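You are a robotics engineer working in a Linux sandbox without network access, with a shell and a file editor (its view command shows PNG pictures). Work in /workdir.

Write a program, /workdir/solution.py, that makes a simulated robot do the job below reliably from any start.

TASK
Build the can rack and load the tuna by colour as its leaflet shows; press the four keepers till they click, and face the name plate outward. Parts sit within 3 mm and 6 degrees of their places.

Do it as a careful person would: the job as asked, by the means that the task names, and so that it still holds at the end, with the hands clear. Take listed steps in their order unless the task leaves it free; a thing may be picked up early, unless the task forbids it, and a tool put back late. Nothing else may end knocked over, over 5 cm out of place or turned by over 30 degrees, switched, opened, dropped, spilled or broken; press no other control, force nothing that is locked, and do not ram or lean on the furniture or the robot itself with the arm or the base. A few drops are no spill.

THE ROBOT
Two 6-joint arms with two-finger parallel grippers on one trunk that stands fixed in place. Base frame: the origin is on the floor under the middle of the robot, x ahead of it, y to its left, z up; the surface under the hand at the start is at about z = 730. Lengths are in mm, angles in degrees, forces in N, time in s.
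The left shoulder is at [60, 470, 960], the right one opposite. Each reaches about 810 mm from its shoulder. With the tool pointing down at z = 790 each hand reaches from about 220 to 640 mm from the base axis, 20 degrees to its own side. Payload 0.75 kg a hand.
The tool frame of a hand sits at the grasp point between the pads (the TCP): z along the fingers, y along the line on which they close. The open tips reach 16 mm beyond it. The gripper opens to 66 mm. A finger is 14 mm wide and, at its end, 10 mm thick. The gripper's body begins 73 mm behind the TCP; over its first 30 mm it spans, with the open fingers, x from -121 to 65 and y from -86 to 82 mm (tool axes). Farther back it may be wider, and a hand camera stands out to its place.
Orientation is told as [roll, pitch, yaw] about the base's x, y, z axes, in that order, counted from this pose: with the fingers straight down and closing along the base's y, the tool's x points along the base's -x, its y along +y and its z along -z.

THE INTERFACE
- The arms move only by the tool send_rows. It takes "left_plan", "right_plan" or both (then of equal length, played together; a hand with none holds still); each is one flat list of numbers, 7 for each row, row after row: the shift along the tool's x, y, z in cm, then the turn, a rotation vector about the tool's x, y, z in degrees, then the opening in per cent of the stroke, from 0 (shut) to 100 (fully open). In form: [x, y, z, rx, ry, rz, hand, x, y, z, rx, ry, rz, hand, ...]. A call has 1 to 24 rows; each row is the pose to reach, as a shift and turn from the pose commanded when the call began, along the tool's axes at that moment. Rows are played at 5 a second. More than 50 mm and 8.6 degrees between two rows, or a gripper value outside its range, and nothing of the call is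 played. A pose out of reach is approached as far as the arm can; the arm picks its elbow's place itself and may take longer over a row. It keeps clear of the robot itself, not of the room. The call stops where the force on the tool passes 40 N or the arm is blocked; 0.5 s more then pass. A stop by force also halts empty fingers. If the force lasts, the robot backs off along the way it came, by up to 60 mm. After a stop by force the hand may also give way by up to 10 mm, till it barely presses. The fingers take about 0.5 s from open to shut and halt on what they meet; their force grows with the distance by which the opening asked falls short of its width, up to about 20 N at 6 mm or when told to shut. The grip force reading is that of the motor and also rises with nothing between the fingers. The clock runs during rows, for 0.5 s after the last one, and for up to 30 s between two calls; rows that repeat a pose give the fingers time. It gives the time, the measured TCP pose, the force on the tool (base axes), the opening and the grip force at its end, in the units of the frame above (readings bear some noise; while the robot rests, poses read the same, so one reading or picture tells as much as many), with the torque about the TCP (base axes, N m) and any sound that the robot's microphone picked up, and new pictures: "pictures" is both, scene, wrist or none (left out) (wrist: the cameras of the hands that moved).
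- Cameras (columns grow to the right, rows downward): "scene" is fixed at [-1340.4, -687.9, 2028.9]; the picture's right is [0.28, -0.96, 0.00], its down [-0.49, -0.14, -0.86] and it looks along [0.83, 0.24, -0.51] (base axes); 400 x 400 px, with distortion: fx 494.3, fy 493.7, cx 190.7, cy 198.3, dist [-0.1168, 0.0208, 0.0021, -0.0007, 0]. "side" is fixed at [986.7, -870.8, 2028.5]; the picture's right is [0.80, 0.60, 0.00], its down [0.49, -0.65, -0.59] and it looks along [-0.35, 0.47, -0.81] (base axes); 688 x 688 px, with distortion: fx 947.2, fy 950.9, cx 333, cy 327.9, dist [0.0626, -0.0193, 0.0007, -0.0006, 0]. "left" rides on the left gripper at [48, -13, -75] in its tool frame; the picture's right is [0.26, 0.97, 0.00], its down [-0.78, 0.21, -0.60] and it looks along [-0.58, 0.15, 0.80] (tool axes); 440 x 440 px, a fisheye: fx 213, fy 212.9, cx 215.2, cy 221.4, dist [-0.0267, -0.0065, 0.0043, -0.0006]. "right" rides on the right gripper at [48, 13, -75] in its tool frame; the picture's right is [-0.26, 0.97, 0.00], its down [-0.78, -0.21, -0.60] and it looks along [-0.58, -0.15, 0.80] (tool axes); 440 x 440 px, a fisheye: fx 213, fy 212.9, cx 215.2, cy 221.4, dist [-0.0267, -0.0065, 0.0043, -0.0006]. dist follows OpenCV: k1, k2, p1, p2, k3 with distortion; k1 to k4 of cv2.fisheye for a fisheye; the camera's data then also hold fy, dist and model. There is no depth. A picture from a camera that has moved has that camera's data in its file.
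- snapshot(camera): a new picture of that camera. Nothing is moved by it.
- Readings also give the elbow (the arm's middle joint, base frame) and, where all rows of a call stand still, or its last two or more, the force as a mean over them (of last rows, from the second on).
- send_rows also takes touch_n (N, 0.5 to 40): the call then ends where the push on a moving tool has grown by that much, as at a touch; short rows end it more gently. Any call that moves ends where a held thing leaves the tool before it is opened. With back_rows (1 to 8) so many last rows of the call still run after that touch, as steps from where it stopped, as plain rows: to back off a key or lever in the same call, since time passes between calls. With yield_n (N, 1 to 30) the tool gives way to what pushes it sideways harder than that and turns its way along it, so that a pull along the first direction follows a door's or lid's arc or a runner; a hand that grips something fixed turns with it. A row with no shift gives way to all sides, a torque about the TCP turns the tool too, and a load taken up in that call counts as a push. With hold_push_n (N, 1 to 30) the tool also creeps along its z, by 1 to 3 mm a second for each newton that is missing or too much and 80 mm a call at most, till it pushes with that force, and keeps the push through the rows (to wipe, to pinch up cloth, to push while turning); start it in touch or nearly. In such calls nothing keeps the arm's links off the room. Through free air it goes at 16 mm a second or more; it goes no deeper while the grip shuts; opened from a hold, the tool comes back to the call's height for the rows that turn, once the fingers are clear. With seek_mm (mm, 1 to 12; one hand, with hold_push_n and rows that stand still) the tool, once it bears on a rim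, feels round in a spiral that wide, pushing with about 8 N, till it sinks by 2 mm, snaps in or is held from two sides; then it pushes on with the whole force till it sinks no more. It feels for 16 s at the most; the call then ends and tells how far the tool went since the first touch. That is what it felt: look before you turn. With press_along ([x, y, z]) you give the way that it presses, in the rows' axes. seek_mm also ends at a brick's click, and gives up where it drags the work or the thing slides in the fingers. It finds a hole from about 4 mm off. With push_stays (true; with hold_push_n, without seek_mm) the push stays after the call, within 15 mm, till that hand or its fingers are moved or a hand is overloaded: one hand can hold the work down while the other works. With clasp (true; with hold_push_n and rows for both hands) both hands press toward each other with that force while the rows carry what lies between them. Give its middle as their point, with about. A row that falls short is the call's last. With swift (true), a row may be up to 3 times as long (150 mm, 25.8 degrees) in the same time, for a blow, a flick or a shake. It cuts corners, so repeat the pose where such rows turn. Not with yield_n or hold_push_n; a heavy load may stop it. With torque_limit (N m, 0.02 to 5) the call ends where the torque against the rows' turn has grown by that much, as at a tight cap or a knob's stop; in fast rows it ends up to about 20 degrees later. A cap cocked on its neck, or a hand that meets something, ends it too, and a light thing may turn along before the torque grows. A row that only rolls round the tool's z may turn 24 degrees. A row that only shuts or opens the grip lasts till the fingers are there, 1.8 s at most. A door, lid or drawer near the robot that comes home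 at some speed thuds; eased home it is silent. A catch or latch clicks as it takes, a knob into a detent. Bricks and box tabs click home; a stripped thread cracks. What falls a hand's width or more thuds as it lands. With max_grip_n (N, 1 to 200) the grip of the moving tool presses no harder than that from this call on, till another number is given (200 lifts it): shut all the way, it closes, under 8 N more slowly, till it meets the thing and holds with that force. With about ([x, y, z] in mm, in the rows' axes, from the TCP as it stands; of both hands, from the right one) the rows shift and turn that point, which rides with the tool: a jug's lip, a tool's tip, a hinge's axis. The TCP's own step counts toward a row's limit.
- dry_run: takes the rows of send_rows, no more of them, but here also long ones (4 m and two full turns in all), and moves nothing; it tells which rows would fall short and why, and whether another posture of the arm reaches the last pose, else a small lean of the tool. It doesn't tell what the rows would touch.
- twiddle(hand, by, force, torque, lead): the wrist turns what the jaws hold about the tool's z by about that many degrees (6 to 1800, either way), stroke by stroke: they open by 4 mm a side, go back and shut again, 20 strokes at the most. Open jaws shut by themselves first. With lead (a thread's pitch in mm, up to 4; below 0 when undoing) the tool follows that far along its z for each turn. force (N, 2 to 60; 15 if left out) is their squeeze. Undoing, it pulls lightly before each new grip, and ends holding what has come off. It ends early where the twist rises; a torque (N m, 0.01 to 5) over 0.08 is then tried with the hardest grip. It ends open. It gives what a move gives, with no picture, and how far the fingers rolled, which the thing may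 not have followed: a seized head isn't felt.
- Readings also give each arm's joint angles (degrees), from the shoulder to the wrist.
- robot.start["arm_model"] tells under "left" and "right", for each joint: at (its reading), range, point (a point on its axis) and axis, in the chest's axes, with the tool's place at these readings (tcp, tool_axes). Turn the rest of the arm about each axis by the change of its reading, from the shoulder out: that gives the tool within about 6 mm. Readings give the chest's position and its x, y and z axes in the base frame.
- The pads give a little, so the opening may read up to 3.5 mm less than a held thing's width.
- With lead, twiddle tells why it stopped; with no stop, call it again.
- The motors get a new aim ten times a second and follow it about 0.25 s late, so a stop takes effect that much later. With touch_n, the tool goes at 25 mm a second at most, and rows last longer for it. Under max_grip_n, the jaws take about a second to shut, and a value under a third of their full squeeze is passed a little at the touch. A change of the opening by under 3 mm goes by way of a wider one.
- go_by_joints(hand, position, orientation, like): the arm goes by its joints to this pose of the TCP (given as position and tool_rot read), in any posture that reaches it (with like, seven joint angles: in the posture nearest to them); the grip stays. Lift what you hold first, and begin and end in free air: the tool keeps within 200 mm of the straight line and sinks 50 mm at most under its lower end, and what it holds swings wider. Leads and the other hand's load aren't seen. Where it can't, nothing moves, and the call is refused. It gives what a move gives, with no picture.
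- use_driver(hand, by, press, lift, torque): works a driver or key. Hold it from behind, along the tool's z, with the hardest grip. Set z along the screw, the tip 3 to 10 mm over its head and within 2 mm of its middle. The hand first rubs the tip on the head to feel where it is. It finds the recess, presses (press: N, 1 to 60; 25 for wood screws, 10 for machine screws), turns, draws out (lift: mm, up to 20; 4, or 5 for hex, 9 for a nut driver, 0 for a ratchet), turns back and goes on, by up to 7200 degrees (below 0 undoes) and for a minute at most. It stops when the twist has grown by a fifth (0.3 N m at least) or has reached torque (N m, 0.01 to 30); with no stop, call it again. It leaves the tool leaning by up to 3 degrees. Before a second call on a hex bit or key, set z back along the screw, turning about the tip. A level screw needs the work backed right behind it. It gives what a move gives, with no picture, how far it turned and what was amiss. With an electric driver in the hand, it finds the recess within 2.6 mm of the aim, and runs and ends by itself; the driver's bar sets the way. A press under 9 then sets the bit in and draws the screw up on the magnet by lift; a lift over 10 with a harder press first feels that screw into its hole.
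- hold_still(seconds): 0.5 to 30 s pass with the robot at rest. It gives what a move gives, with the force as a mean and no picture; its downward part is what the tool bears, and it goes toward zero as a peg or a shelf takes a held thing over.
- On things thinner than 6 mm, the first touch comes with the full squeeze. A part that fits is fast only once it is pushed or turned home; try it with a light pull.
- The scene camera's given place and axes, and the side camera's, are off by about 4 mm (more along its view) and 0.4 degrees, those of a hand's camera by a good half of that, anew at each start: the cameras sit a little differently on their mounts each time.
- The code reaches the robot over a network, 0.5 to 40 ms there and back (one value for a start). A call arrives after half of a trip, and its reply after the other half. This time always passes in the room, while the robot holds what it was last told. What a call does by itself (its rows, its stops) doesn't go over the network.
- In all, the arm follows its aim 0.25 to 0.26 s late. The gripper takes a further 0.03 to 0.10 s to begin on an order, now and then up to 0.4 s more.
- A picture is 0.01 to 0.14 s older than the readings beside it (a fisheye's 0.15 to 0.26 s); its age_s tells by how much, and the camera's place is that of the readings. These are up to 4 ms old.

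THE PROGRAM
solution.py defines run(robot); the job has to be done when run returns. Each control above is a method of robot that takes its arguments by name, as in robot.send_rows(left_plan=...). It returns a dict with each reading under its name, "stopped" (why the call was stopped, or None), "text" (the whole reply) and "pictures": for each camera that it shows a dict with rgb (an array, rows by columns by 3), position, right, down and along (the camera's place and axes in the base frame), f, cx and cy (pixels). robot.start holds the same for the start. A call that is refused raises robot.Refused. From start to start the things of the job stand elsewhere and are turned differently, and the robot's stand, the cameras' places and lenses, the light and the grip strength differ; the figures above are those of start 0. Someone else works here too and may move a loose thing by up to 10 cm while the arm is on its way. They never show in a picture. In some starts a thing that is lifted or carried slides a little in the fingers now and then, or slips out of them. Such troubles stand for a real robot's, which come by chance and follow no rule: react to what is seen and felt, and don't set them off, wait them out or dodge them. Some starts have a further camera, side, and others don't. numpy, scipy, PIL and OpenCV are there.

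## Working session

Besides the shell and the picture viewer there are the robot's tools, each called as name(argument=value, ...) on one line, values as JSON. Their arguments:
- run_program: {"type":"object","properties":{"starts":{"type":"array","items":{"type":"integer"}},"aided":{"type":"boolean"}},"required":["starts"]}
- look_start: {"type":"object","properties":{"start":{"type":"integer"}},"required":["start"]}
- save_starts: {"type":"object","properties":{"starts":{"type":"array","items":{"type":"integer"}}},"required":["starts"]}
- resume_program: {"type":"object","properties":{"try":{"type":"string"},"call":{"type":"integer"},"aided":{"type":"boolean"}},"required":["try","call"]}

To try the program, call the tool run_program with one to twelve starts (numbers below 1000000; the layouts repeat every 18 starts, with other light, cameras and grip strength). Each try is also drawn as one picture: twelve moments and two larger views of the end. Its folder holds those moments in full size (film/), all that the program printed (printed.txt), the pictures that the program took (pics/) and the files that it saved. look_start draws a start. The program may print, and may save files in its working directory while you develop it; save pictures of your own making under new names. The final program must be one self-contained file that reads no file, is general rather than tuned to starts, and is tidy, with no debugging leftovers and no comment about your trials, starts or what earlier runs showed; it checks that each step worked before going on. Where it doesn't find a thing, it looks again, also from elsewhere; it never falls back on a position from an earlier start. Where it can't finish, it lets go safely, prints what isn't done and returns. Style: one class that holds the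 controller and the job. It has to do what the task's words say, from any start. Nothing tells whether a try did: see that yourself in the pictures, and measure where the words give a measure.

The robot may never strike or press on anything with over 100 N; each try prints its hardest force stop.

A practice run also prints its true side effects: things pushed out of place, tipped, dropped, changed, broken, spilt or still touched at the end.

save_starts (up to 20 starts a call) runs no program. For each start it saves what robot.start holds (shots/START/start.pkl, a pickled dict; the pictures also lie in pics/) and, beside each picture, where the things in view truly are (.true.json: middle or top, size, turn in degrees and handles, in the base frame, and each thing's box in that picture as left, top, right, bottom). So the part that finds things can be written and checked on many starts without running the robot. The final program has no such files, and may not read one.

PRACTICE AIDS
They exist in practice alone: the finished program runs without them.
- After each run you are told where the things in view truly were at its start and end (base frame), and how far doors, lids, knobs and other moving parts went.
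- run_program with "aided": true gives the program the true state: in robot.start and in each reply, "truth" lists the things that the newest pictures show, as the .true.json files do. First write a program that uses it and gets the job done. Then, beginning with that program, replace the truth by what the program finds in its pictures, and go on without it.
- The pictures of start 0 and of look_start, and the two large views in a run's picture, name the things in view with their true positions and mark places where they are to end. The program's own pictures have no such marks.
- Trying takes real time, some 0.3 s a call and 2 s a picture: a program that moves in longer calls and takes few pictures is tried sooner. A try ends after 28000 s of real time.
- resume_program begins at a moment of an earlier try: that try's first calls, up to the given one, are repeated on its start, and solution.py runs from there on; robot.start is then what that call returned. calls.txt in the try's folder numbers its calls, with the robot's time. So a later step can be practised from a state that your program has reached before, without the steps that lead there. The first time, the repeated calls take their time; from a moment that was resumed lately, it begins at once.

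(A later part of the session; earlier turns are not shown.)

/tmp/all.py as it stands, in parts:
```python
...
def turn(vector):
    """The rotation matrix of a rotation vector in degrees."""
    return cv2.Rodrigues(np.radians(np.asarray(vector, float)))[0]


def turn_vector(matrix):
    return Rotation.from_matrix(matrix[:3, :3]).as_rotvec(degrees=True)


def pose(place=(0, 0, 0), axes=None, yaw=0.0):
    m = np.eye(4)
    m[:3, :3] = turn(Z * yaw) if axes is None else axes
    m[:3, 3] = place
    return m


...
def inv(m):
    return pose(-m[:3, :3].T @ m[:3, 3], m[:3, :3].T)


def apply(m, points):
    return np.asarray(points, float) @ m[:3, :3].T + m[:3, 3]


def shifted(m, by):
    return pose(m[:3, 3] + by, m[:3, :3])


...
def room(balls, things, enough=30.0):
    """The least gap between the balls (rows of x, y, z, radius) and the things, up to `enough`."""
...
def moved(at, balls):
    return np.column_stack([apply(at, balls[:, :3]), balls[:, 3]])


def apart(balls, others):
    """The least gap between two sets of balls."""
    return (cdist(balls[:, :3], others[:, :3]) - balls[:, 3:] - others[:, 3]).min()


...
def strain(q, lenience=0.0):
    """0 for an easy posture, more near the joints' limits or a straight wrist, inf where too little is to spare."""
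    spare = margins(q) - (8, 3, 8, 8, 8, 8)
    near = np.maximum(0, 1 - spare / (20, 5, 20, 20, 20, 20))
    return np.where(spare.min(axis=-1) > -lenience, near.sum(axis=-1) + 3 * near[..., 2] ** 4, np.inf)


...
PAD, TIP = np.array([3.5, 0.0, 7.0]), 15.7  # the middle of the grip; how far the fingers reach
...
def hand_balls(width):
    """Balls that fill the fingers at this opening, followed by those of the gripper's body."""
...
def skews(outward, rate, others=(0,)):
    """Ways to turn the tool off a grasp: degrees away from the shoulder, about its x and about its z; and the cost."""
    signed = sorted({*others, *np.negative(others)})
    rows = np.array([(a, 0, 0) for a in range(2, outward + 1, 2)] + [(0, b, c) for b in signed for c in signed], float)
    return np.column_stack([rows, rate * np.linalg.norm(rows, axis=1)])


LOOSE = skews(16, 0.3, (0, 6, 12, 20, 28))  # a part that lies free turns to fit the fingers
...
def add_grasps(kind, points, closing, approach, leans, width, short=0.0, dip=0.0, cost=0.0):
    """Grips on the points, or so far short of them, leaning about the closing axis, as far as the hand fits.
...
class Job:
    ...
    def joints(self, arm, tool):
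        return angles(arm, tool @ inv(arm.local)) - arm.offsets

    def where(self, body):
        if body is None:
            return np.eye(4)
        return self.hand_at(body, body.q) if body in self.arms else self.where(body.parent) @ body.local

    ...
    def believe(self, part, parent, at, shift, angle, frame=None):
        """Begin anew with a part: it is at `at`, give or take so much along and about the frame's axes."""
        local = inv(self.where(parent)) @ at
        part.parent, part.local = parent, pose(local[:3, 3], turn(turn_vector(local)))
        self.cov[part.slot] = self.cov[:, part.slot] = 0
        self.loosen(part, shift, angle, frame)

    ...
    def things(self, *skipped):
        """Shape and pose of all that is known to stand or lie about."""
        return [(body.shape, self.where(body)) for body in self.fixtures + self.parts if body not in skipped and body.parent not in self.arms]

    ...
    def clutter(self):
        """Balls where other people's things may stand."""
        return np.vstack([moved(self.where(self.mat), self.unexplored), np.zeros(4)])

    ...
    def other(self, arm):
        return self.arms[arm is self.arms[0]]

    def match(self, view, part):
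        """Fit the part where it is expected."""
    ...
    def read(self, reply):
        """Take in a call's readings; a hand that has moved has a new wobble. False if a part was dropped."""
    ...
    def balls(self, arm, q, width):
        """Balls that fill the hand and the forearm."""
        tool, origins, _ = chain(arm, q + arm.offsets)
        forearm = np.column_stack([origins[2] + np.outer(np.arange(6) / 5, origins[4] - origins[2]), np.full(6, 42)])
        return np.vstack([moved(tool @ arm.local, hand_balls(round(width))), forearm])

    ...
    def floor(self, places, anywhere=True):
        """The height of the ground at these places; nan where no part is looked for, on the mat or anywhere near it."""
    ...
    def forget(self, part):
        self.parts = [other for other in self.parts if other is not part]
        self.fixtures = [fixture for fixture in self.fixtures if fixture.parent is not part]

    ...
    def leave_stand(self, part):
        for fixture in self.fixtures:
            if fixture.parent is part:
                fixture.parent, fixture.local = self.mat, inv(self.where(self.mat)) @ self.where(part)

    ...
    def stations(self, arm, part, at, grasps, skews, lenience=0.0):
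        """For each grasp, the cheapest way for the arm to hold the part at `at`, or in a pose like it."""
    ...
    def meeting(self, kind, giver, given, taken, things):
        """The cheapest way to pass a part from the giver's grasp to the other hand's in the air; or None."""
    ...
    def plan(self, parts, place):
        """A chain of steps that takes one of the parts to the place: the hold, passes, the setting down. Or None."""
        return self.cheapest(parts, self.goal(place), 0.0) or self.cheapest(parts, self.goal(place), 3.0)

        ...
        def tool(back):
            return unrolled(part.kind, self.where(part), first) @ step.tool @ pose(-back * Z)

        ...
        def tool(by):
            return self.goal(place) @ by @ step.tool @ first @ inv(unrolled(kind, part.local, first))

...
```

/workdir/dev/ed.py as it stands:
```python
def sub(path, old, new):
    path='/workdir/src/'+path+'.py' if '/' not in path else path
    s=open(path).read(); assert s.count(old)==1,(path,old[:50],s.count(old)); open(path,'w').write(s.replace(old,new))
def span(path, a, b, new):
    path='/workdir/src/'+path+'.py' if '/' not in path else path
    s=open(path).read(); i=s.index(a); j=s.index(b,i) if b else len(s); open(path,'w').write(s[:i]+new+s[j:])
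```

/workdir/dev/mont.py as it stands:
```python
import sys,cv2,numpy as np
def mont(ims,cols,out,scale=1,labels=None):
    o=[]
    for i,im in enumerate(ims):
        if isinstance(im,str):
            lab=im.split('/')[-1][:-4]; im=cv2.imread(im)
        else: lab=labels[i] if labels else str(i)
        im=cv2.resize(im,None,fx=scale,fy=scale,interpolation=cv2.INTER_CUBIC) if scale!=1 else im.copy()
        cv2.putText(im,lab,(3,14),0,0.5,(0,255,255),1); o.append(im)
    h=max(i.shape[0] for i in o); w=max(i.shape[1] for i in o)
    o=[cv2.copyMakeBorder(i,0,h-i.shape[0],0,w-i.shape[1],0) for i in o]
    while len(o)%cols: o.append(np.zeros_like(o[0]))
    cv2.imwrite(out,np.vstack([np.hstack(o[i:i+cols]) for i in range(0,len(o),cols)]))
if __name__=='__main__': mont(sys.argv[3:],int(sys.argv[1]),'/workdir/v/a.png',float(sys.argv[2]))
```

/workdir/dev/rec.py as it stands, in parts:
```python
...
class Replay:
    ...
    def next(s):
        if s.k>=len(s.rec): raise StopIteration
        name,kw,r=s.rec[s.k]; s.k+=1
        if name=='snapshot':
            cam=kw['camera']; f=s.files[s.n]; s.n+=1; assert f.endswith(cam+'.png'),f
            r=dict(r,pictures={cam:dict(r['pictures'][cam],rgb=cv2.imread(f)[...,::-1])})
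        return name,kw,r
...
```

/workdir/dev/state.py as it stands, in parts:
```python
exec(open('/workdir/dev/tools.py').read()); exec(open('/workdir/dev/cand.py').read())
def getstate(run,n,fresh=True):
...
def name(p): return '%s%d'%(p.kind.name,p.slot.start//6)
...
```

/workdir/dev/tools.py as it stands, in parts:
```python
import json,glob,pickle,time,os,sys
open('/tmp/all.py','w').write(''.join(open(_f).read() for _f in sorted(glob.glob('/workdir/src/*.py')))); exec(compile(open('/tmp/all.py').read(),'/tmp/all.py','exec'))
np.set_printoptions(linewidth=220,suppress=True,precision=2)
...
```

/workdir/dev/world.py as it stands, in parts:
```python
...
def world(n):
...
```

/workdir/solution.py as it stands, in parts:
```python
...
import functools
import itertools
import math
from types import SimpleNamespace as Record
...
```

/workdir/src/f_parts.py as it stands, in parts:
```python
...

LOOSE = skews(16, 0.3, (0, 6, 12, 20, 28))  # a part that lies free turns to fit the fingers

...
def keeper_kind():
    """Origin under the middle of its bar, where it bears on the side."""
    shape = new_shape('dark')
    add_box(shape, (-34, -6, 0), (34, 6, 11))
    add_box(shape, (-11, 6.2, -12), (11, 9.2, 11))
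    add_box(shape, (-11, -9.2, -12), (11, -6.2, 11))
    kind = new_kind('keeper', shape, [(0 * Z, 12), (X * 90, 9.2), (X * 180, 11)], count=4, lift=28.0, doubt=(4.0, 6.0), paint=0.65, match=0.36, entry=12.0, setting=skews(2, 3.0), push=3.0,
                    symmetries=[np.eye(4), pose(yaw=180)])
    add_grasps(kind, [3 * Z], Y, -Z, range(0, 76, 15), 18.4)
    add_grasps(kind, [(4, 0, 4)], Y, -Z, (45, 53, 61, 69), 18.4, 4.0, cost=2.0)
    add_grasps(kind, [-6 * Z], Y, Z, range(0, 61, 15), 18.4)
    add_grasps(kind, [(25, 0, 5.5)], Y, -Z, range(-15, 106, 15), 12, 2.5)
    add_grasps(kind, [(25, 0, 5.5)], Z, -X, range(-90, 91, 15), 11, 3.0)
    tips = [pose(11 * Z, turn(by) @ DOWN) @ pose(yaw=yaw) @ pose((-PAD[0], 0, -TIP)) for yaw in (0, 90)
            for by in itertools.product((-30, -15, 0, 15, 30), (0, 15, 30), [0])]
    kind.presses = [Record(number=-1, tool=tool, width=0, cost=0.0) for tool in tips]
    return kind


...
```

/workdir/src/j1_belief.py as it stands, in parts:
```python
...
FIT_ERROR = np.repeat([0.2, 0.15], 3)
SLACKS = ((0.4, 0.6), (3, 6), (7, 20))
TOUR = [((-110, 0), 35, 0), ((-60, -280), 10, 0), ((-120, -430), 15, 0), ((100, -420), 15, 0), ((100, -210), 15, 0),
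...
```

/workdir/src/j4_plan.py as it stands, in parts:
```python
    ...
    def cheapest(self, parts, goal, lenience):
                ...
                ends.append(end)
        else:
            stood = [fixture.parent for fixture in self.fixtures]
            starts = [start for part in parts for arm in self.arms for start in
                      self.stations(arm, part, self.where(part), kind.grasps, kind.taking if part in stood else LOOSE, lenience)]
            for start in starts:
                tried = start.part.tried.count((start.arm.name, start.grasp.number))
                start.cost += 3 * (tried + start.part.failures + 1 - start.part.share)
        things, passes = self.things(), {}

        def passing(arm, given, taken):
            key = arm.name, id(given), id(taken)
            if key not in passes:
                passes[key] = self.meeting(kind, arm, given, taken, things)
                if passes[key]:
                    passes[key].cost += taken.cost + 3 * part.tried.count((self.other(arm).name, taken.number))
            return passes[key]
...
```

```bash
cd /workdir; cat > /tmp/e.py <<'E'
exec(open('/workdir/dev/ed.py').read())
sub('f_parts','''    add_grasps(kind, [(4, 0, 4)], Y, -Z, (45, 53, 61, 69), 18.4, 4.0, cost=2.0)
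''','''    add_grasps(kind, [(4, 0, 4)], Y, -Z, (45, 53, 61), 18.4, 4.0, cost=1.5)
    add_grasps(kind, [(8, 0, 5.5)], Y, -Z, (61, 69), 18.4, 3.5, cost=2.5)
''')
E
python /tmp/e.py; cat > dev/p3.py <<'E'
# plannability of loose parts lying at random, with the rack built up to their place: p3.py KIND COUNT SEED
exec(open('/workdir/dev/world.py').read())
kn,count,seed=sys.argv[1],int(sys.argv[2]),int(sys.argv[3]); r=np.random.default_rng(seed); out=[]
def step(s): return '%s%s%.0f'%(s.arm.name[0].upper(),'/%.0f'%k if (k:=np.linalg.norm(turn_vector(inv(s.symmetry@s.grasp.tool)@s.tool)))>1 else '',0)[:-1]
for trial in range(count):
    n=int(r.choice([0,1,2,4,5,10,12,14])); job=world(n); K=job.kinds[kn]; place=r.choice([p for p in job.places if p.name==kn]); P=job.where(job.plinth)
    job.unexplored=np.array([(144,-497,z,24) for z in (0,15)]+[(240,-497,z,25) for z in (0,25,50,75)],float)
    for q in job.places[:place.number+1]:
        p=[p for p in job.parts if p.kind.name==q.name and p.parent is None and q.colour in (None,p.colour)][0]; job.leave_stand(p); home=job.where(p)
        if q is not place: job.believe(p,job.plinth,P@q.local,1,1); q.part=p; p.place=q
    for o in [o for o in job.parts if o.kind.name=='keeper' and o.parent is None and o is not p]: job.forget(o)
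    for _ in range(500):
        k=int(r.integers(bool(K.stand),len(K.rests))) if kn!='keeper' else int(r.choice([0,0,1,2]))
        xy=P[:2,3]+r.uniform((-215,-480),(185,-95)) if kn=='keeper' else (home[:2,3] if r.random()<.5 else P[:2,3])+r.normal(size=2)*70
        fl=job.floor(np.array([xy]))[0]
        if not np.isfinite(fl): continue
        at=pose((*xy,fl),yaw=r.uniform(0,360))@K.rests[k]
        pts=np.vstack([K.balls,[[*(K.shape.middle+t*np.eye(3)[np.ptp(K.shape.corners,axis=0).argmax()]*K.shape.radius),3] for t in np.linspace(-.8,.8,9)]])
        if room(moved(shifted(at,(4,4,4)),pts),job.things(p))>0.5 and room(moved(shifted(at,(-4,-4,4)),pts),job.things(p))>0.5 and apart(moved(at,K.balls),job.clutter())>5: break
    job.believe(p,None,at,1,1); t=time.time(); pl=job.plan([p],place)
    print(n,'#%d'%place.number,(at[:2,3]-P[:2,3]).round().astype(int),'z%.0f rest%d yaw%.0f'%(fl,k,np.degrees(np.arctan2(at[1,0],at[0,0]))%180),' '.join(step(s) for s in pl[:-1])+' c%.0f p%.0f'%(pl[0].cost,pl[0].play) if pl else 'NONE(%d)'%sum(len(job.stations(a,p,at,K.grasps,LOOSE,3)) for a in job.arms),'%.0fs'%(time.time()-t),flush=True)
E
export OMP_NUM_THREADS=1; (timeout 500 python dev/p3.py keeper 40 1 > /tmp/o1 2>&1 &) ; timeout 500 python dev/p3.py keeper 40 2 > /tmp/o2; sleep 15; cat /tmp/o1 /tmp/o2 | awk '{s=$0; if (match(s,/ c[0-9]+ /)) {c=substr(s,RSTART+2,RLENGTH-3)+0; n++; if (c>9) print s} else print s} END {print n" planned of "NR}'
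```

```text
4 #8 [-157 -115] z742 rest2 yaw112 NONE(8) 8s
Traceback (most recent call last):
  File "/workdir/dev/p3.py", line 21, in <module>
    print(n,'#%d'%place.number,(at[:2,3]-P[:2,3]).round().astype(int),'z%.0f rest%d yaw%.0f'%(fl,k,np.degrees(np.arctan2(at[1,0],at[0,0]))%180),' '.join(step(s) for s in pl[:-1])+' c%.0f p%.0f'%(pl[0].cost,pl[0].play) if pl else 'NONE(%d)'%sum(len(job.stations(a,p,at,K.grasps,LOOSE,3)) for a in job.arms),'%.0fs'%(time.time()-t),flush=True)
                                                                                                                                                ~~~~~~~~^^^^^^^^^^^^^^^^^^^^^^^^^^
  File "/workdir/dev/p3.py", line 21, in <genexpr>
    print(n,'#%d'%place.number,(at[:2,3]-P[:2,3]).round().astype(int),'z%.0f rest%d yaw%.0f'%(fl,k,np.degrees(np.arctan2(at[1,0],at[0,0]))%180),' '.join(step(s) for s in pl[:-1])+' c%.0f p%.0f'%(pl[0].cost,pl[0].play) if pl else 'NONE(%d)'%sum(len(job.stations(a,p,at,K.grasps,LOOSE,3)) for a in job.arms),'%.0fs'%(time.time()-t),flush=True)
                                                                                                                                                         ~~~~^^^
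  File "/workdir/dev/p3.py", line 4, in step
    def step(s): return '%s%s%.0f'%(s.arm.name[0].upper(),'/%.0f'%k if (k:=np.linalg.norm(turn_vector(inv(s.symmetry@s.grasp.tool)@s.tool)))>1 else '',0)[:-1]
                        ~~~~~~~~~~^~~~~~~~~~~~~~~~~~~~~~~~~~~~~~~~~~~~~~~~~~~~~~~~~~~~~~~~~~~~~~~~~~~~~~~~~~~~~~~~~~~~~~~~~~~~~~~~~~~~~~~~~~~~~~~~~~~~~~~~~~~~
TypeError: not enough arguments for format string
 planned of 12Traceback (most recent call last):
  File "/workdir/dev/p3.py", line 2, in <module>
    exec(open('/workdir/dev/world.py').read())
    ~~~~^^^^^^^^^^^^^^^^^^^^^^^^^^^^^^^^^^^^^^
  File "<string>", line 1, in <module>
  File "<string>", line 3, in <module>
NameError: name 'np' is not defined
```

```bash
cd /workdir; python - <<'E'
s=open('dev/tools.py').read()
s=s.replace("""open('/tmp/all.py','w').write(''.join(open(_f).read() for _f in sorted(glob.glob('/workdir/src/*.py')))); exec(compile(open('/tmp/all.py').read(),'/tmp/all.py','exec'))""","""_s=''.join(open(_f).read() for _f in sorted(glob.glob('/workdir/src/*.py'))); open('/tmp/all.py','w').write(_s); exec(compile(_s,'/tmp/all.py','exec'))""")
open('dev/tools.py','w').write(s)
s=open('dev/p3.py').read()
s=s.replace("""'%s%s%.0f'%(s.arm.name[0].upper(),'/%.0f'%k if (k:=np.linalg.norm(turn_vector(inv(s.symmetry@s.grasp.tool)@s.tool)))>1 else '',0)[:-1]""","""s.arm.name[0].upper()+('/%.0f'%k if (k:=np.linalg.norm(turn_vector(inv(s.symmetry@s.grasp.tool)@s.tool)))>1 else '')""")
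open('dev/p3.py','w').write(s)
E
cat > dev/p3.sh <<'E'
export OMP_NUM_THREADS=1; cd /workdir; timeout 540 python dev/p3.py $1 $2 1 > /tmp/o1 2>&1 & timeout 540 python dev/p3.py ${3:-$1} $2 2 > /tmp/o2 2>&1; wait
for f in /tmp/o1 /tmp/o2; do awk -v L=${L:-9} '{s=$0; if (match(s,/ c[0-9]+ /)) {c=substr(s,RSTART+2,RLENGTH-3)+0; n++; if (c>L) print s} else print substr(s,1,150)} END {print n" planned of "NR}' $f; done
E
bash dev/p3.sh keeper 40
```

```text
4 #8 [-157 -115] z742 rest2 yaw112 NONE(8) 9s
0 #8 [ 174 -370] z730 rest0 yaw89 NONE(0) 2s
12 #7 [ 170 -272] z730 rest1 yaw99 NONE(0) 3s
14 #7 [ 116 -167] z742 rest0 yaw153 R/20 c11 p6 6s
37 planned of 40
1 #8 [ 155 -299] z730 rest2 yaw70 NONE(8) 4s
10 #8 [  30 -161] z742 rest0 yaw179 R/20 L c11 p22 7s
12 #9 [ 107 -163] z742 rest1 yaw17 R/20 L R c13 p6 3s
4 #7 [ 174 -377] z730 rest1 yaw93 NONE(0) 2s
4 #9 [ 101 -200] z742 rest2 yaw147 R/20 L R c11 p15 2s
10 #6 [ 168 -414] z730 rest2 yaw55 NONE(7) 7s
2 #8 [-104 -319] z742 rest0 yaw96 R/13 L c13 p6 19s
1 #8 [  71 -305] z742 rest2 yaw102 NONE(9) 6s
1 #6 [  79 -238] z742 rest2 yaw4 NONE(5) 7s
12 #6 [ 148 -389] z730 rest0 yaw62 R/23 L c14 p6 6s
4 #7 [ 117 -337] z742 rest2 yaw94 R/20 L R c10 p22 2s
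5 #6 [ -38 -462] z730 rest2 yaw52 NONE(9) 7s
34 planned of 40
```

```bash
cd /workdir; cat > /tmp/e.py <<'E'
exec(open('/workdir/dev/ed.py').read())
sub('a_geom','import itertools\n','import heapq\nimport itertools\n')
sub('f_parts','(0, 6, 12, 20, 28))','(0, 6, 12, 20, 28, 36))')
sub('f_parts','''    add_grasps(kind, [(25, 0, 5.5)], Z, -X,''','''    add_grasps(kind, [(25, 0, 4)], Y, Z, range(-60, 16, 15), 12, 4.0)
    add_grasps(kind, [(25, 0, 5.5)], Z, -X,''')
span('j4_plan','        things, passes = self.things(), {}',None,'''        return self.search(part, starts, ends) if starts and ends else None

    def search(self, part, starts, ends):
        """Best-first search for the cheapest chain from a start to an end. A pass is worked out when its turn comes."""
        kind, things, order = part.kind, self.things(), itertools.count()
        endings, reached, queue = {(end.arm.name, id(end.grasp)): end for end in ends}, set(), []

        def enqueue(chain, arm, grasp, pending):
            ending = endings.get((arm.name, id(grasp)), Record(cost=np.inf))
            hope = min(ending.cost, *(end.cost + PASS * (1 + (end.arm is arm)) for end in ends))
            heapq.heappush(queue, (sum(step.cost for step in chain) + PASS * pending + hope, next(order), chain, arm, grasp, pending))

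        for start in starts:
            enqueue([start], start.arm, start.grasp, False)
        while queue:
            _, _, chain, arm, grasp, pending = heapq.heappop(queue)
            key = arm and (arm.name, id(grasp))
            if key is None:
                return chain
            if key in reached:
                continue
            if pending:
                step = self.meeting(kind, chain[-1].arm, chain[-1].grasp, grasp, things)
                if step:
                    step.cost += grasp.cost + 3 * part.tried.count((arm.name, grasp.number))
                    enqueue([*chain, step], arm, grasp, False)
                continue
            reached.add(key)
            if key in endings:
                whole = [*chain, endings[key]]
                heapq.heappush(queue, (sum(step.cost for step in whole), next(order), whole, None, None, False))
            for taken in kind.grasps if len(chain) < 4 else ():
                enqueue(chain, self.other(arm), taken, True)
        return None
''')
sub('j1_belief','SLACKS = ','PASS = 3.5  # the least that it costs to pass a part from hand to hand\nSLACKS = ')
E
python /tmp/e.py; L=11 bash dev/p3.sh keeper 40
```

```text
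0 #8 [ 174 -370] z730 rest0 yaw89 R/36 L c16 p22 1s
12 #7 [ 170 -272] z730 rest1 yaw99 R/36 L R c17 p6 3s
40 planned of 40
12 #9 [ 107 -163] z742 rest1 yaw17 R/20 L R c13 p6 7s
4 #7 [ 174 -377] z730 rest1 yaw93 R/36 L R c18 p6 5s
2 #8 [-104 -319] z742 rest0 yaw96 R/13 L c13 p6 29s
12 #6 [ 148 -389] z730 rest0 yaw62 R/23 L c14 p6 7s
40 planned of 40
```

```bash
cd /workdir; L=12 bash dev/p3.sh side 14 plate; L=12 bash dev/p3.sh rod 14 can
```

```text
0 #0 [ 22 -57] z762 rest2 yaw109 R/28 L R c17 p6 5s
14 #1 [54 14] z762 rest1 yaw76 L/23 R L c14 p22 3s
14 planned of 14
12 #10 [-22 -23] z762 rest2 yaw61 NONE(0) 22s
14 #10 [ 38 -43] z762 rest1 yaw141 NONE(0) 43s
0 #10 [ 20 -12] z762 rest1 yaw34 NONE(0) 30s
12 #10 [85  6] z762 rest1 yaw171 NONE(0) 1s
12 #10 [ 29 -19] z762 rest1 yaw154 NONE(0) 5s
10 #10 [-18  28] z762 rest2 yaw166 NONE(0) 92s
14 #10 [ 56 -47] z762 rest1 yaw105 NONE(0) 28s
0 #10 [22 24] z762 rest2 yaw64 NONE(0) 6s
10 #10 [ 51 -34] z762 rest2 yaw157 NONE(0) 12s
14 #10 [ 67 -32] z762 rest1 yaw156 NONE(0) 10s
1 #10 [-229  -48] z730 rest1 yaw8 L/41 R c22 p6 47s
4 planned of 14
4 #4 [-34  42] z762 rest1 yaw48 L/40 R c22 p6 12s
4 #3 [  2 -35] z762 rest1 yaw115 R/46 c21 p6 8s
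4 #5 [ 16 -61] z762 rest1 yaw78 R/2 c13 p6 13s
10 #5 [ 12 -27] z762 rest1 yaw60 L/41 c22 p6 15s
14 planned of 14
2 #18 [ 29 -19] z762 rest2 yaw154 NONE(0) 15s
5 #16 [ 92 -57] z762 rest2 yaw18 NONE(0) 17s
5 #13 [ 30 -62] z762 rest2 yaw32 NONE(0) 18s
5 #16 [  28 -195] z742 rest2 yaw119 R L c21 p6 7s
1 #14 [93 21] z762 rest1 yaw170 NONE(0) 30s
1 #11 [91  9] z762 rest1 yaw4 NONE(0) 28s
0 #15 [-155  -99] z742 rest2 yaw156 R L R c20 p6 5s
9 planned of 14
```

```bash
cd /workdir; cat > /tmp/a.py <<'E'
exec(open('/workdir/dev/world.py').read())
def step(s): return '%s%s%s c%.1f p%s sk%.0f'%(s.arm.name[0].upper(),apply(s.grasp.tool,PAD).round().astype(int),s.grasp.tool[:3,2].round(1),s.cost,getattr(s,'play',''),np.linalg.norm(turn_vector(inv(s.symmetry@s.grasp.tool)@s.tool)) if hasattr(s,'symmetry') else 0)
job=world(3); P=job.where(job.plinth)
def show(q,p,sk):
    at=P@q.local
    for a in job.arms:
        for s in sorted(job.stations(a,p,at,p.kind.grasps,sk,0),key=lambda s:s.cost)[:2]: print('   ',q.number,step(s),'dir',(at@s.tool)[:3,2].round(2),'bend %.0f'%job.joints(a,at@s.tool)[2])
for q in job.places:
    p=[p for p in job.parts if p.kind.name==q.name and p.parent is None and q.colour in (None,p.colour)][0]; K=p.kind
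    if q.number==4:
        K.symmetries=np.array([pose(axes=turn(Y*r))@pose(yaw=y) for r in range(0,360,5) for y in (0,180)]); K.grasps=[]; add_grasps(K,[y*Y for y in (12,25,38,62,75,88)],X,-Z,range(-60,61,10),10); show(q,p,K.setting)
    if q.number==10:
        show(q,p,K.setting); print([step(s) for s in job.plan([p],q)]); print([step(s) for a in job.arms for s in job.stations(a,p,job.where(p),K.grasps,skews(0,0))])
    if q.number>=15:
        show(q,p,K.setting); print('fine'); S=K.symmetries;K.symmetries=np.array([pose(axes=turn(Y*r))@pose(yaw=y) for r in range(0,360,5) for y in (0,180)]); show(q,p,skews(16,.6,(0,4,8,12))); K.symmetries=S
    job.leave_stand(p); job.believe(p,job.plinth,P@q.local,1,1); q.part=p; p.place=q
E
python /tmp/a.py
```

```text
['L[ 0  0 26][ 0.   0.3 -1. ] c4.0 p22.0 sk0', 'R[-8 34 18][ 0.9 -0.5  0. ] c3.8 p16 sk0', 'L[  0 -48  26][ 0.   0.5 -0.9] c4.2 p16 sk0', 'L[  0 -48  26][ 0.   0.5 -0.9] c7.4 p6.0 sk0']
['L[ 0  0 26][ 0.  0. -1.] c0.9 p22.0 sk0', 'L[ 0  0 26][ 0.   0.3 -1. ] c1.0 p22.0 sk0', 'L[ 0  0 26][ 0.  -0.3 -1. ] c1.0 p22.0 sk0', 'L[ 0  0 26][ 0.  -0.3 -1. ] c1.0 p22.0 sk0', 'L[ 0  0 26][ 0.  0. -1.] c1.1 p22.0 sk0', 'L[ 0  0 26][ 0.  -0.5 -0.9] c1.4 p22.0 sk0', 'L[ 0  0 26][ 0.  -0.5 -0.9] c1.4 p22.0 sk0', 'L[ 0  0 26][ 0.   0.3 -1. ] c1.4 p22.0 sk0', 'L[ 0  0 26][ 0.  -0.7 -0.7] c3.1 p6.0 sk0', 'L[ 0  0 26][ 0.  -0.7 -0.7] c3.2 p6.0 sk0', 'L[  0 -25  26][ 0.  0. -1.] c1.6 p22.0 sk0', 'L[ 0 25 26][ 0.  0. -1.] c1.6 p22.0 sk0', 'L[ 0 25 26][ 0.   0.3 -1. ] c1.7 p22.0 sk0', 'L[ 0 25 26][ 0.  -0.3 -1. ] c1.7 p22.0 sk0', 'L[  0 -25  26][ 0.  -0.3 -1. ] c1.7 p22.0 sk0', 'L[  0 -25  26][ 0.  -0.3 -1. ] c1.7 p22.0 sk0', 'L[ 0 25 26][ 0.  -0.3 -1. ] c1.7 p22.0 sk0', 'L[ 0 25 26][ 0.  0. -1.] c1.7 p22.0 sk0', 'L[  0 -25  26][ 0.  0.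 -1.] c1.8 p22.0 sk0', 'L[  0 -25  26][ 0.  -0.5 -0.9] c1.9 p22.0 sk0', 'L[  0 -25  26][ 0.  -0.5 -0.9] c2.0 p22.0 sk0', 'L[ 0 25 26][ 0.  -0.7 -0.7] c3.8 p6.0 sk0', 'L[ 0 25 26][ 0.  -0.5 -0.9] c2.5 p22.0 sk0', 'L[ 0 25 26][ 0.   0.3 -1. ] c2.0 p22.0 sk0', 'L[ 0 25 26][ 0.  -0.5 -0.9] c2.5 p22.0 sk0', 'L[  0 -25  26][ 0.  -0.7 -0.7] c2.1 p22.0 sk0', 'L[  0 -48  26][ 0.  0. -1.] c2.1 p22.0 sk0', 'L[ 0 48 26][ 0.  0. -1.] c2.2 p22.0 sk0', 'L[ 0 48 26][ 0.  0. -1.] c2.2 p22.0 sk0', 'L[ 0 48 26][ 0.  -0.3 -1. ] c2.1 p22.0 sk0', 'L[ 0 48 26][ 0.   0.3 -1. ] c2.1 p22.0 sk0', 'L[  0 -48  26][ 0.  -0.3 -1. ] c2.1 p22.0 sk0', 'L[  0 -48  26][ 0.  -0.3 -1. ] c2.1 p22.0 sk0', 'L[ 0 48 26][ 0.  -0.3 -1. ] c2.2 p22.0 sk0', 'L[  0 -25  26][ 0.  -0.7 -0.7] c2.3 p22.0 sk0', 'L[ 0 48 26][ 0.   0.5 -0.9] c2.2 p22.0 sk0', 'L[  0 -48  26][ 0.  -0.5 -0.9] c2.3 p22.0 sk0', 'L[  0 -25  26][ 0.   0.3 -1. ] c2.5 p22.0 sk0', 'L[  0 -48  26][ 0.  -0.5 -0.9] c2.3 p22.0 sk0', 'L[  0 -48  26][ 0.  0. -1.] c2.5 p22.0 sk0', 'L[  0 -25  26][ 0.  -0.9 -0.5] c4.3 p6.0 sk0', 'L[ 0 48 26][ 0.  -0.7 -0.7] c4.8 p6.0 sk0', 'L[ 0 48 26][ 0.   0.3 -1. ] c2.5 p22.0 sk0', 'L[ 0 48 26][ 0.  -0.5 -0.9] c4.8 p6.0 sk0', 'L[ 0 48 26][ 0.  -0.7 -0.7] c4.8 p6.0 sk0', 'L[ 0 48 26][ 0.  -0.5 -0.9] c4.7 p6.0 sk0', 'L[  0 -48  26][ 0.  -0.7 -0.7] c2.6 p22.0 sk0', 'L[ 0 48 26][ 0.   0.5 -0.9] c2.6 p22.0 sk0', 'L[ 0 25 26][ 0.  -0.9 -0.5] c5.6 p6.0 sk0', 'L[  0 -48  26][ 0.  -0.7 -0.7] c2.8 p22.0 sk0', 'L[ 0 48 26][ 0.  -0.9 -0.5] c3.5 p22.0 sk0', 'R[ 0  0 26][ 0.  0. -1.] c0.9 p22.0 sk0', 'R[ 0  0 26][ 0.   0.3 -1. ] c1.0 p22.0 sk0', 'R[ 0  0 26][ 0.   0.3 -1. ] c1.0 p22.0 sk0', 'R[ 0  0 26][ 0.   0.5 -0.9] c1.6 p22.0 sk0', 'R[ 0  0 26][ 0.   0.5 -0.9] c1.3 p22.0 sk0', 'R[ 0  0 26][ 0.  0. -1.] c1.2 p22.0 sk0', 'R[ 0 25 26][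 0.  0. -1.] c1.6 p22.0 sk0', 'R[  0 -25  26][ 0.  0. -1.] c1.6 p22.0 sk0', 'R[ 0 25 26][ 0.   0.3 -1. ] c1.7 p22.0 sk0', 'R[  0 -25  26][ 0.   0.3 -1. ] c1.7 p22.0 sk0', 'R[  0 -25  26][ 0.   0.3 -1. ] c1.7 p22.0 sk0', 'R[ 0  0 26][ 0.   0.7 -0.7] c1.7 p22.0 sk0', 'R[ 0 25 26][ 0.   0.3 -1. ] c1.7 p22.0 sk0', 'R[  0 -25  26][ 0.  -0.3 -1. ] c1.7 p22.0 sk0', 'R[ 0 25 26][ 0.   0.5 -0.9] c1.8 p22.0 sk0', 'R[ 0  0 26][ 0.   0.9 -0.5] c1.7 p22.0 sk0', 'R[ 0 25 26][ 0.   0.5 -0.9] c1.8 p22.0 sk0', 'R[  0 -25  26][ 0.  0. -1.] c1.8 p22.0 sk0', 'R[ 0 25 26][ 0.  0. -1.] c1.9 p22.0 sk0', 'R[  0 -25  26][ 0.   0.5 -0.9] c2.0 p22.0 sk0', 'R[  0 -25  26][ 0.  -0.3 -1. ] c2.1 p22.0 sk0', 'R[  0 -48  26][ 0.  0. -1.] c2.2 p22.0 sk0', 'R[  0 -48  26][ 0.  -0.3 -1. ] c2.1 p22.0 sk0', 'R[ 0 48 26][ 0.   0.3 -1. ] c2.1 p22.0 sk0', 'R[  0 -48  26][ 0.   0.3 -1. ] c2.2 p22.0 sk0', 'R[  0 -48  26][ 0.   0.3 -1. ] c2.2 p22.0 sk0', 'R[  0 -25  26][ 0.   0.7 -0.7] c2.3 p22.0 sk0', 'R[ 0 48 26][ 0.   0.3 -1. ] c2.2 p22.0 sk0', 'R[ 0 48 26][ 0.   0.5 -0.9] c2.2 p22.0 sk0', 'R[ 0 25 26][ 0.   0.9 -0.5] c2.3 p22.0 sk0', 'R[ 0 25 26][ 0.   0.7 -0.7] c2.3 p22.0 sk0', 'R[  0 -48  26][ 0.  0. -1.] c2.3 p22.0 sk0', 'R[ 0 48 26][ 0.   0.5 -0.9] c2.2 p22.0 sk0', 'R[  0 -48  26][ 0.  -0.3 -1. ] c2.5 p22.0 sk0', 'R[  0 -48  26][ 0.   0.5 -0.9] c2.6 p22.0 sk0', 'R[ 0 48 26][ 0.   0.7 -0.7] c2.8 p22.0 sk0', 'R[ 0 48 26][ 0.  0. -1.] c4.1 p22.0 sk0']
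fine
    16 R[ 0  0 23][ 0.  0. -1.] c2.7 p6.0 sk0 dir [ 0.26  0.02 -0.97] bend 32
    16 R[ 0  0 23][ 0.  0. -1.] c2.7 p6.0 sk0 dir [ 0.26  0.02 -0.97] bend 32
fine
    16 R[ 0  0 23][ 0.  0. -1.] c2.7 p6.0 sk0 dir [ 0.26  0.02 -0.97] bend 32
    16 R[ 0  0 23][ 0.  0. -1.] c2.7 p6.0 sk0 dir [ 0.26  0.02 -0.97] bend 32
    17 L[ 0  0 23][ 0.  0. -1.] c6.8 p6.0 sk4 dir [ 0.3  -0.03 -0.95] bend 24
    17 L[ 0  0 23][ 0.  0. -1.] c6.8 p6.0 sk4 dir [ 0.3  -0.03 -0.95] bend 24
fine
    17 L[ 0 10 18][ 0.  -0.9 -0.5] c18.2 p6.5 sk0 dir [-0.17 -0.88 -0.43] bend 40
    17 L[ 0 10 18][ 0.  -0.9 -0.5] c18.3 p6.5 sk0 dir [-0.14 -0.88 -0.45] bend 42
    18 L[ 0  0 23][ 0.  0. -1.] c2.7 p6.0 sk0 dir [ 0.26  0.02 -0.97] bend 40
    18 L[ 0  0 23][ 0.  0. -1.] c2.7 p6.0 sk0 dir [ 0.26  0.02 -0.97] bend 40
fine
    18 L[ 0  0 23][ 0.  0. -1.] c2.6 p6.0 sk0 dir [ 0.17  0.02 -0.98] bend 29
    18 L[ 0  0 23][ 0.  0. -1.] c2.6 p6.0 sk0 dir [ 0.17  0.02 -0.98] bend 29
```

```bash
cd /workdir; cat > /tmp/a.py <<'E'
exec(open('/workdir/dev/world.py').read())
job=world(3); P=job.where(job.plinth)
for q in job.places[:4]:
    p=[p for p in job.parts if p.kind.name==q.name and p.parent is None][0]; job.leave_stand(p); job.believe(p,job.plinth,P@q.local,1,1)
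p=[p for p in job.parts if p.kind.name=='rod' and p.parent is None][0]; at=P@job.places[4].local; things=job.things(p); print(at[:3,3]); out=[]
for a in job.arms:
  for y,lean,roll,flip,short in itertools.product((-88,-75,-62,-38,-25,-12,12,25,38,62,75,88),range(-70,71,10),range(-45,46,5),(1,-1),(0,4)):
    al=turn(X*lean)@-Z; ax=np.array([np.cross(flip*X,al),flip*X,al]).T; tool=at@pose(axes=turn(Y*roll))@pose(y*Y-ax@(PAD+short*Z),ax)
    q=job.joints(a,np.array([tool,tool@pose(-45*Z),pose(28*Z)@tool]))
    if np.isinf(strain(q[0],3)) or np.isinf(strain(q,5)).any(): continue
    sp=room(np.vstack([job.balls(a,s,16) for s in (*q,q[:2].mean(axis=0))]),things,12); out.append((sp,a.name,y,lean,roll,flip,short,q[0,2],room(moved(tool,hand_balls(13)),[(p.shape,at)])))
out.sort(key=lambda o:-o[0])
for o in out[:14]: print('%.1f %s y%d lean%d roll%d flip%d short%d bend%.0f self%.1f'%o)
E
python /tmp/a.py
```

```text
[510.96   6.96 785.  ]
4.4 left y-38 lean30 roll-20 flip-1 short4 bend23 self-0.3
3.5 left y-38 lean40 roll-30 flip1 short4 bend28 self-1.0
3.3 left y-38 lean30 roll-20 flip-1 short0 bend23 self-0.6
3.3 left y-25 lean40 roll-25 flip-1 short4 bend27 self1.7
2.7 left y-25 lean30 roll-20 flip1 short4 bend20 self1.8
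2.4 left y-12 lean40 roll-25 flip1 short4 bend25 self1.7
2.4 left y-25 lean40 roll-25 flip1 short4 bend31 self1.2
2.0 left y-25 lean40 roll-25 flip-1 short0 bend27 self1.8
2.0 left y-38 lean40 roll-30 flip1 short0 bend28 self-0.7
1.9 left y-38 lean30 roll-20 flip1 short4 bend27 self-1.0
1.6 left y-38 lean30 roll-20 flip1 short0 bend27 self-0.6
1.4 left y-38 lean30 roll-15 flip-1 short4 bend33 self0.0
1.1 left y-25 lean40 roll-25 flip1 short0 bend30 self1.3
1.1 left y-38 lean30 roll-15 flip1 short4 bend35 self-1.1
```

```bash
cd /workdir; ls; ls src dev runs | head -120; wc -l src/*
```

```text
dev
old
pics
runs
shots
solution.py
src
start0
v
dev:
b1.py
b2.py
base.py
build.py
calib.py
cam.py
cand.py
e7.py
e8.py
e9.py
ed.py
ex.py
f1.py
f2.py
f3.py
f4.py
g1.py
h1.py
h2.py
hid2.pkl
hidden.pkl
jv.py
k1.py
k2.py
ke.py
kin.py
lag.py
lag2.py
lag3.py
lg.py
lib.py
m1.py
m2.py
mock.py
mont.py
mounts.pkl
ob.py
p1.py
p2.py
p3.py
p3.sh
parts0.py
poses.pkl
poses2.pkl
rec.py
rect.py
s1.py
s2.py
s3.py
s4.py
s5.py
s6.py
s7.py
st.py
state.py
t.py
t1.py
t2.py
t3.py
t4.py
tools.py
vis0.py
vo.py
world.py

runs:
002_start5
003_start5
004_start5
005_start1
005_start9
006_start1
006_start10
006_start15
007_start0
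007_start1
007_start10
007_start7
008_start5
009_start0
009_start1
009_start10
009_start14
009_start3
009_start9
010_start0
010_start1
010_start10
010_start9
011_start1
011_start5
012_start0
012_start10
012_start12
012_start5
012_start7
012_start9
013_start5
014_start108
014_start109
014_start110
014_start112
014_start114
014_start116
014_start120
014_start124

src:
a_geom.py
b_shapes.py
c_view.py
d_arm.py
e_hand.py
f_parts.py
j1_belief.py
j2_drive.py
j3_find.py
j4_plan.py
j5_skills.py
    91 src/a_geom.py
   120 src/b_shapes.py
   318 src/c_view.py
    94 src/d_arm.py
    71 src/e_hand.py
   233 src/f_parts.py
   178 src/j1_belief.py
   159 src/j2_drive.py
   172 src/j3_find.py
   119 src/j4_plan.py
   215 src/j5_skills.py
   104 src/j6_job.py
  1874 total
```

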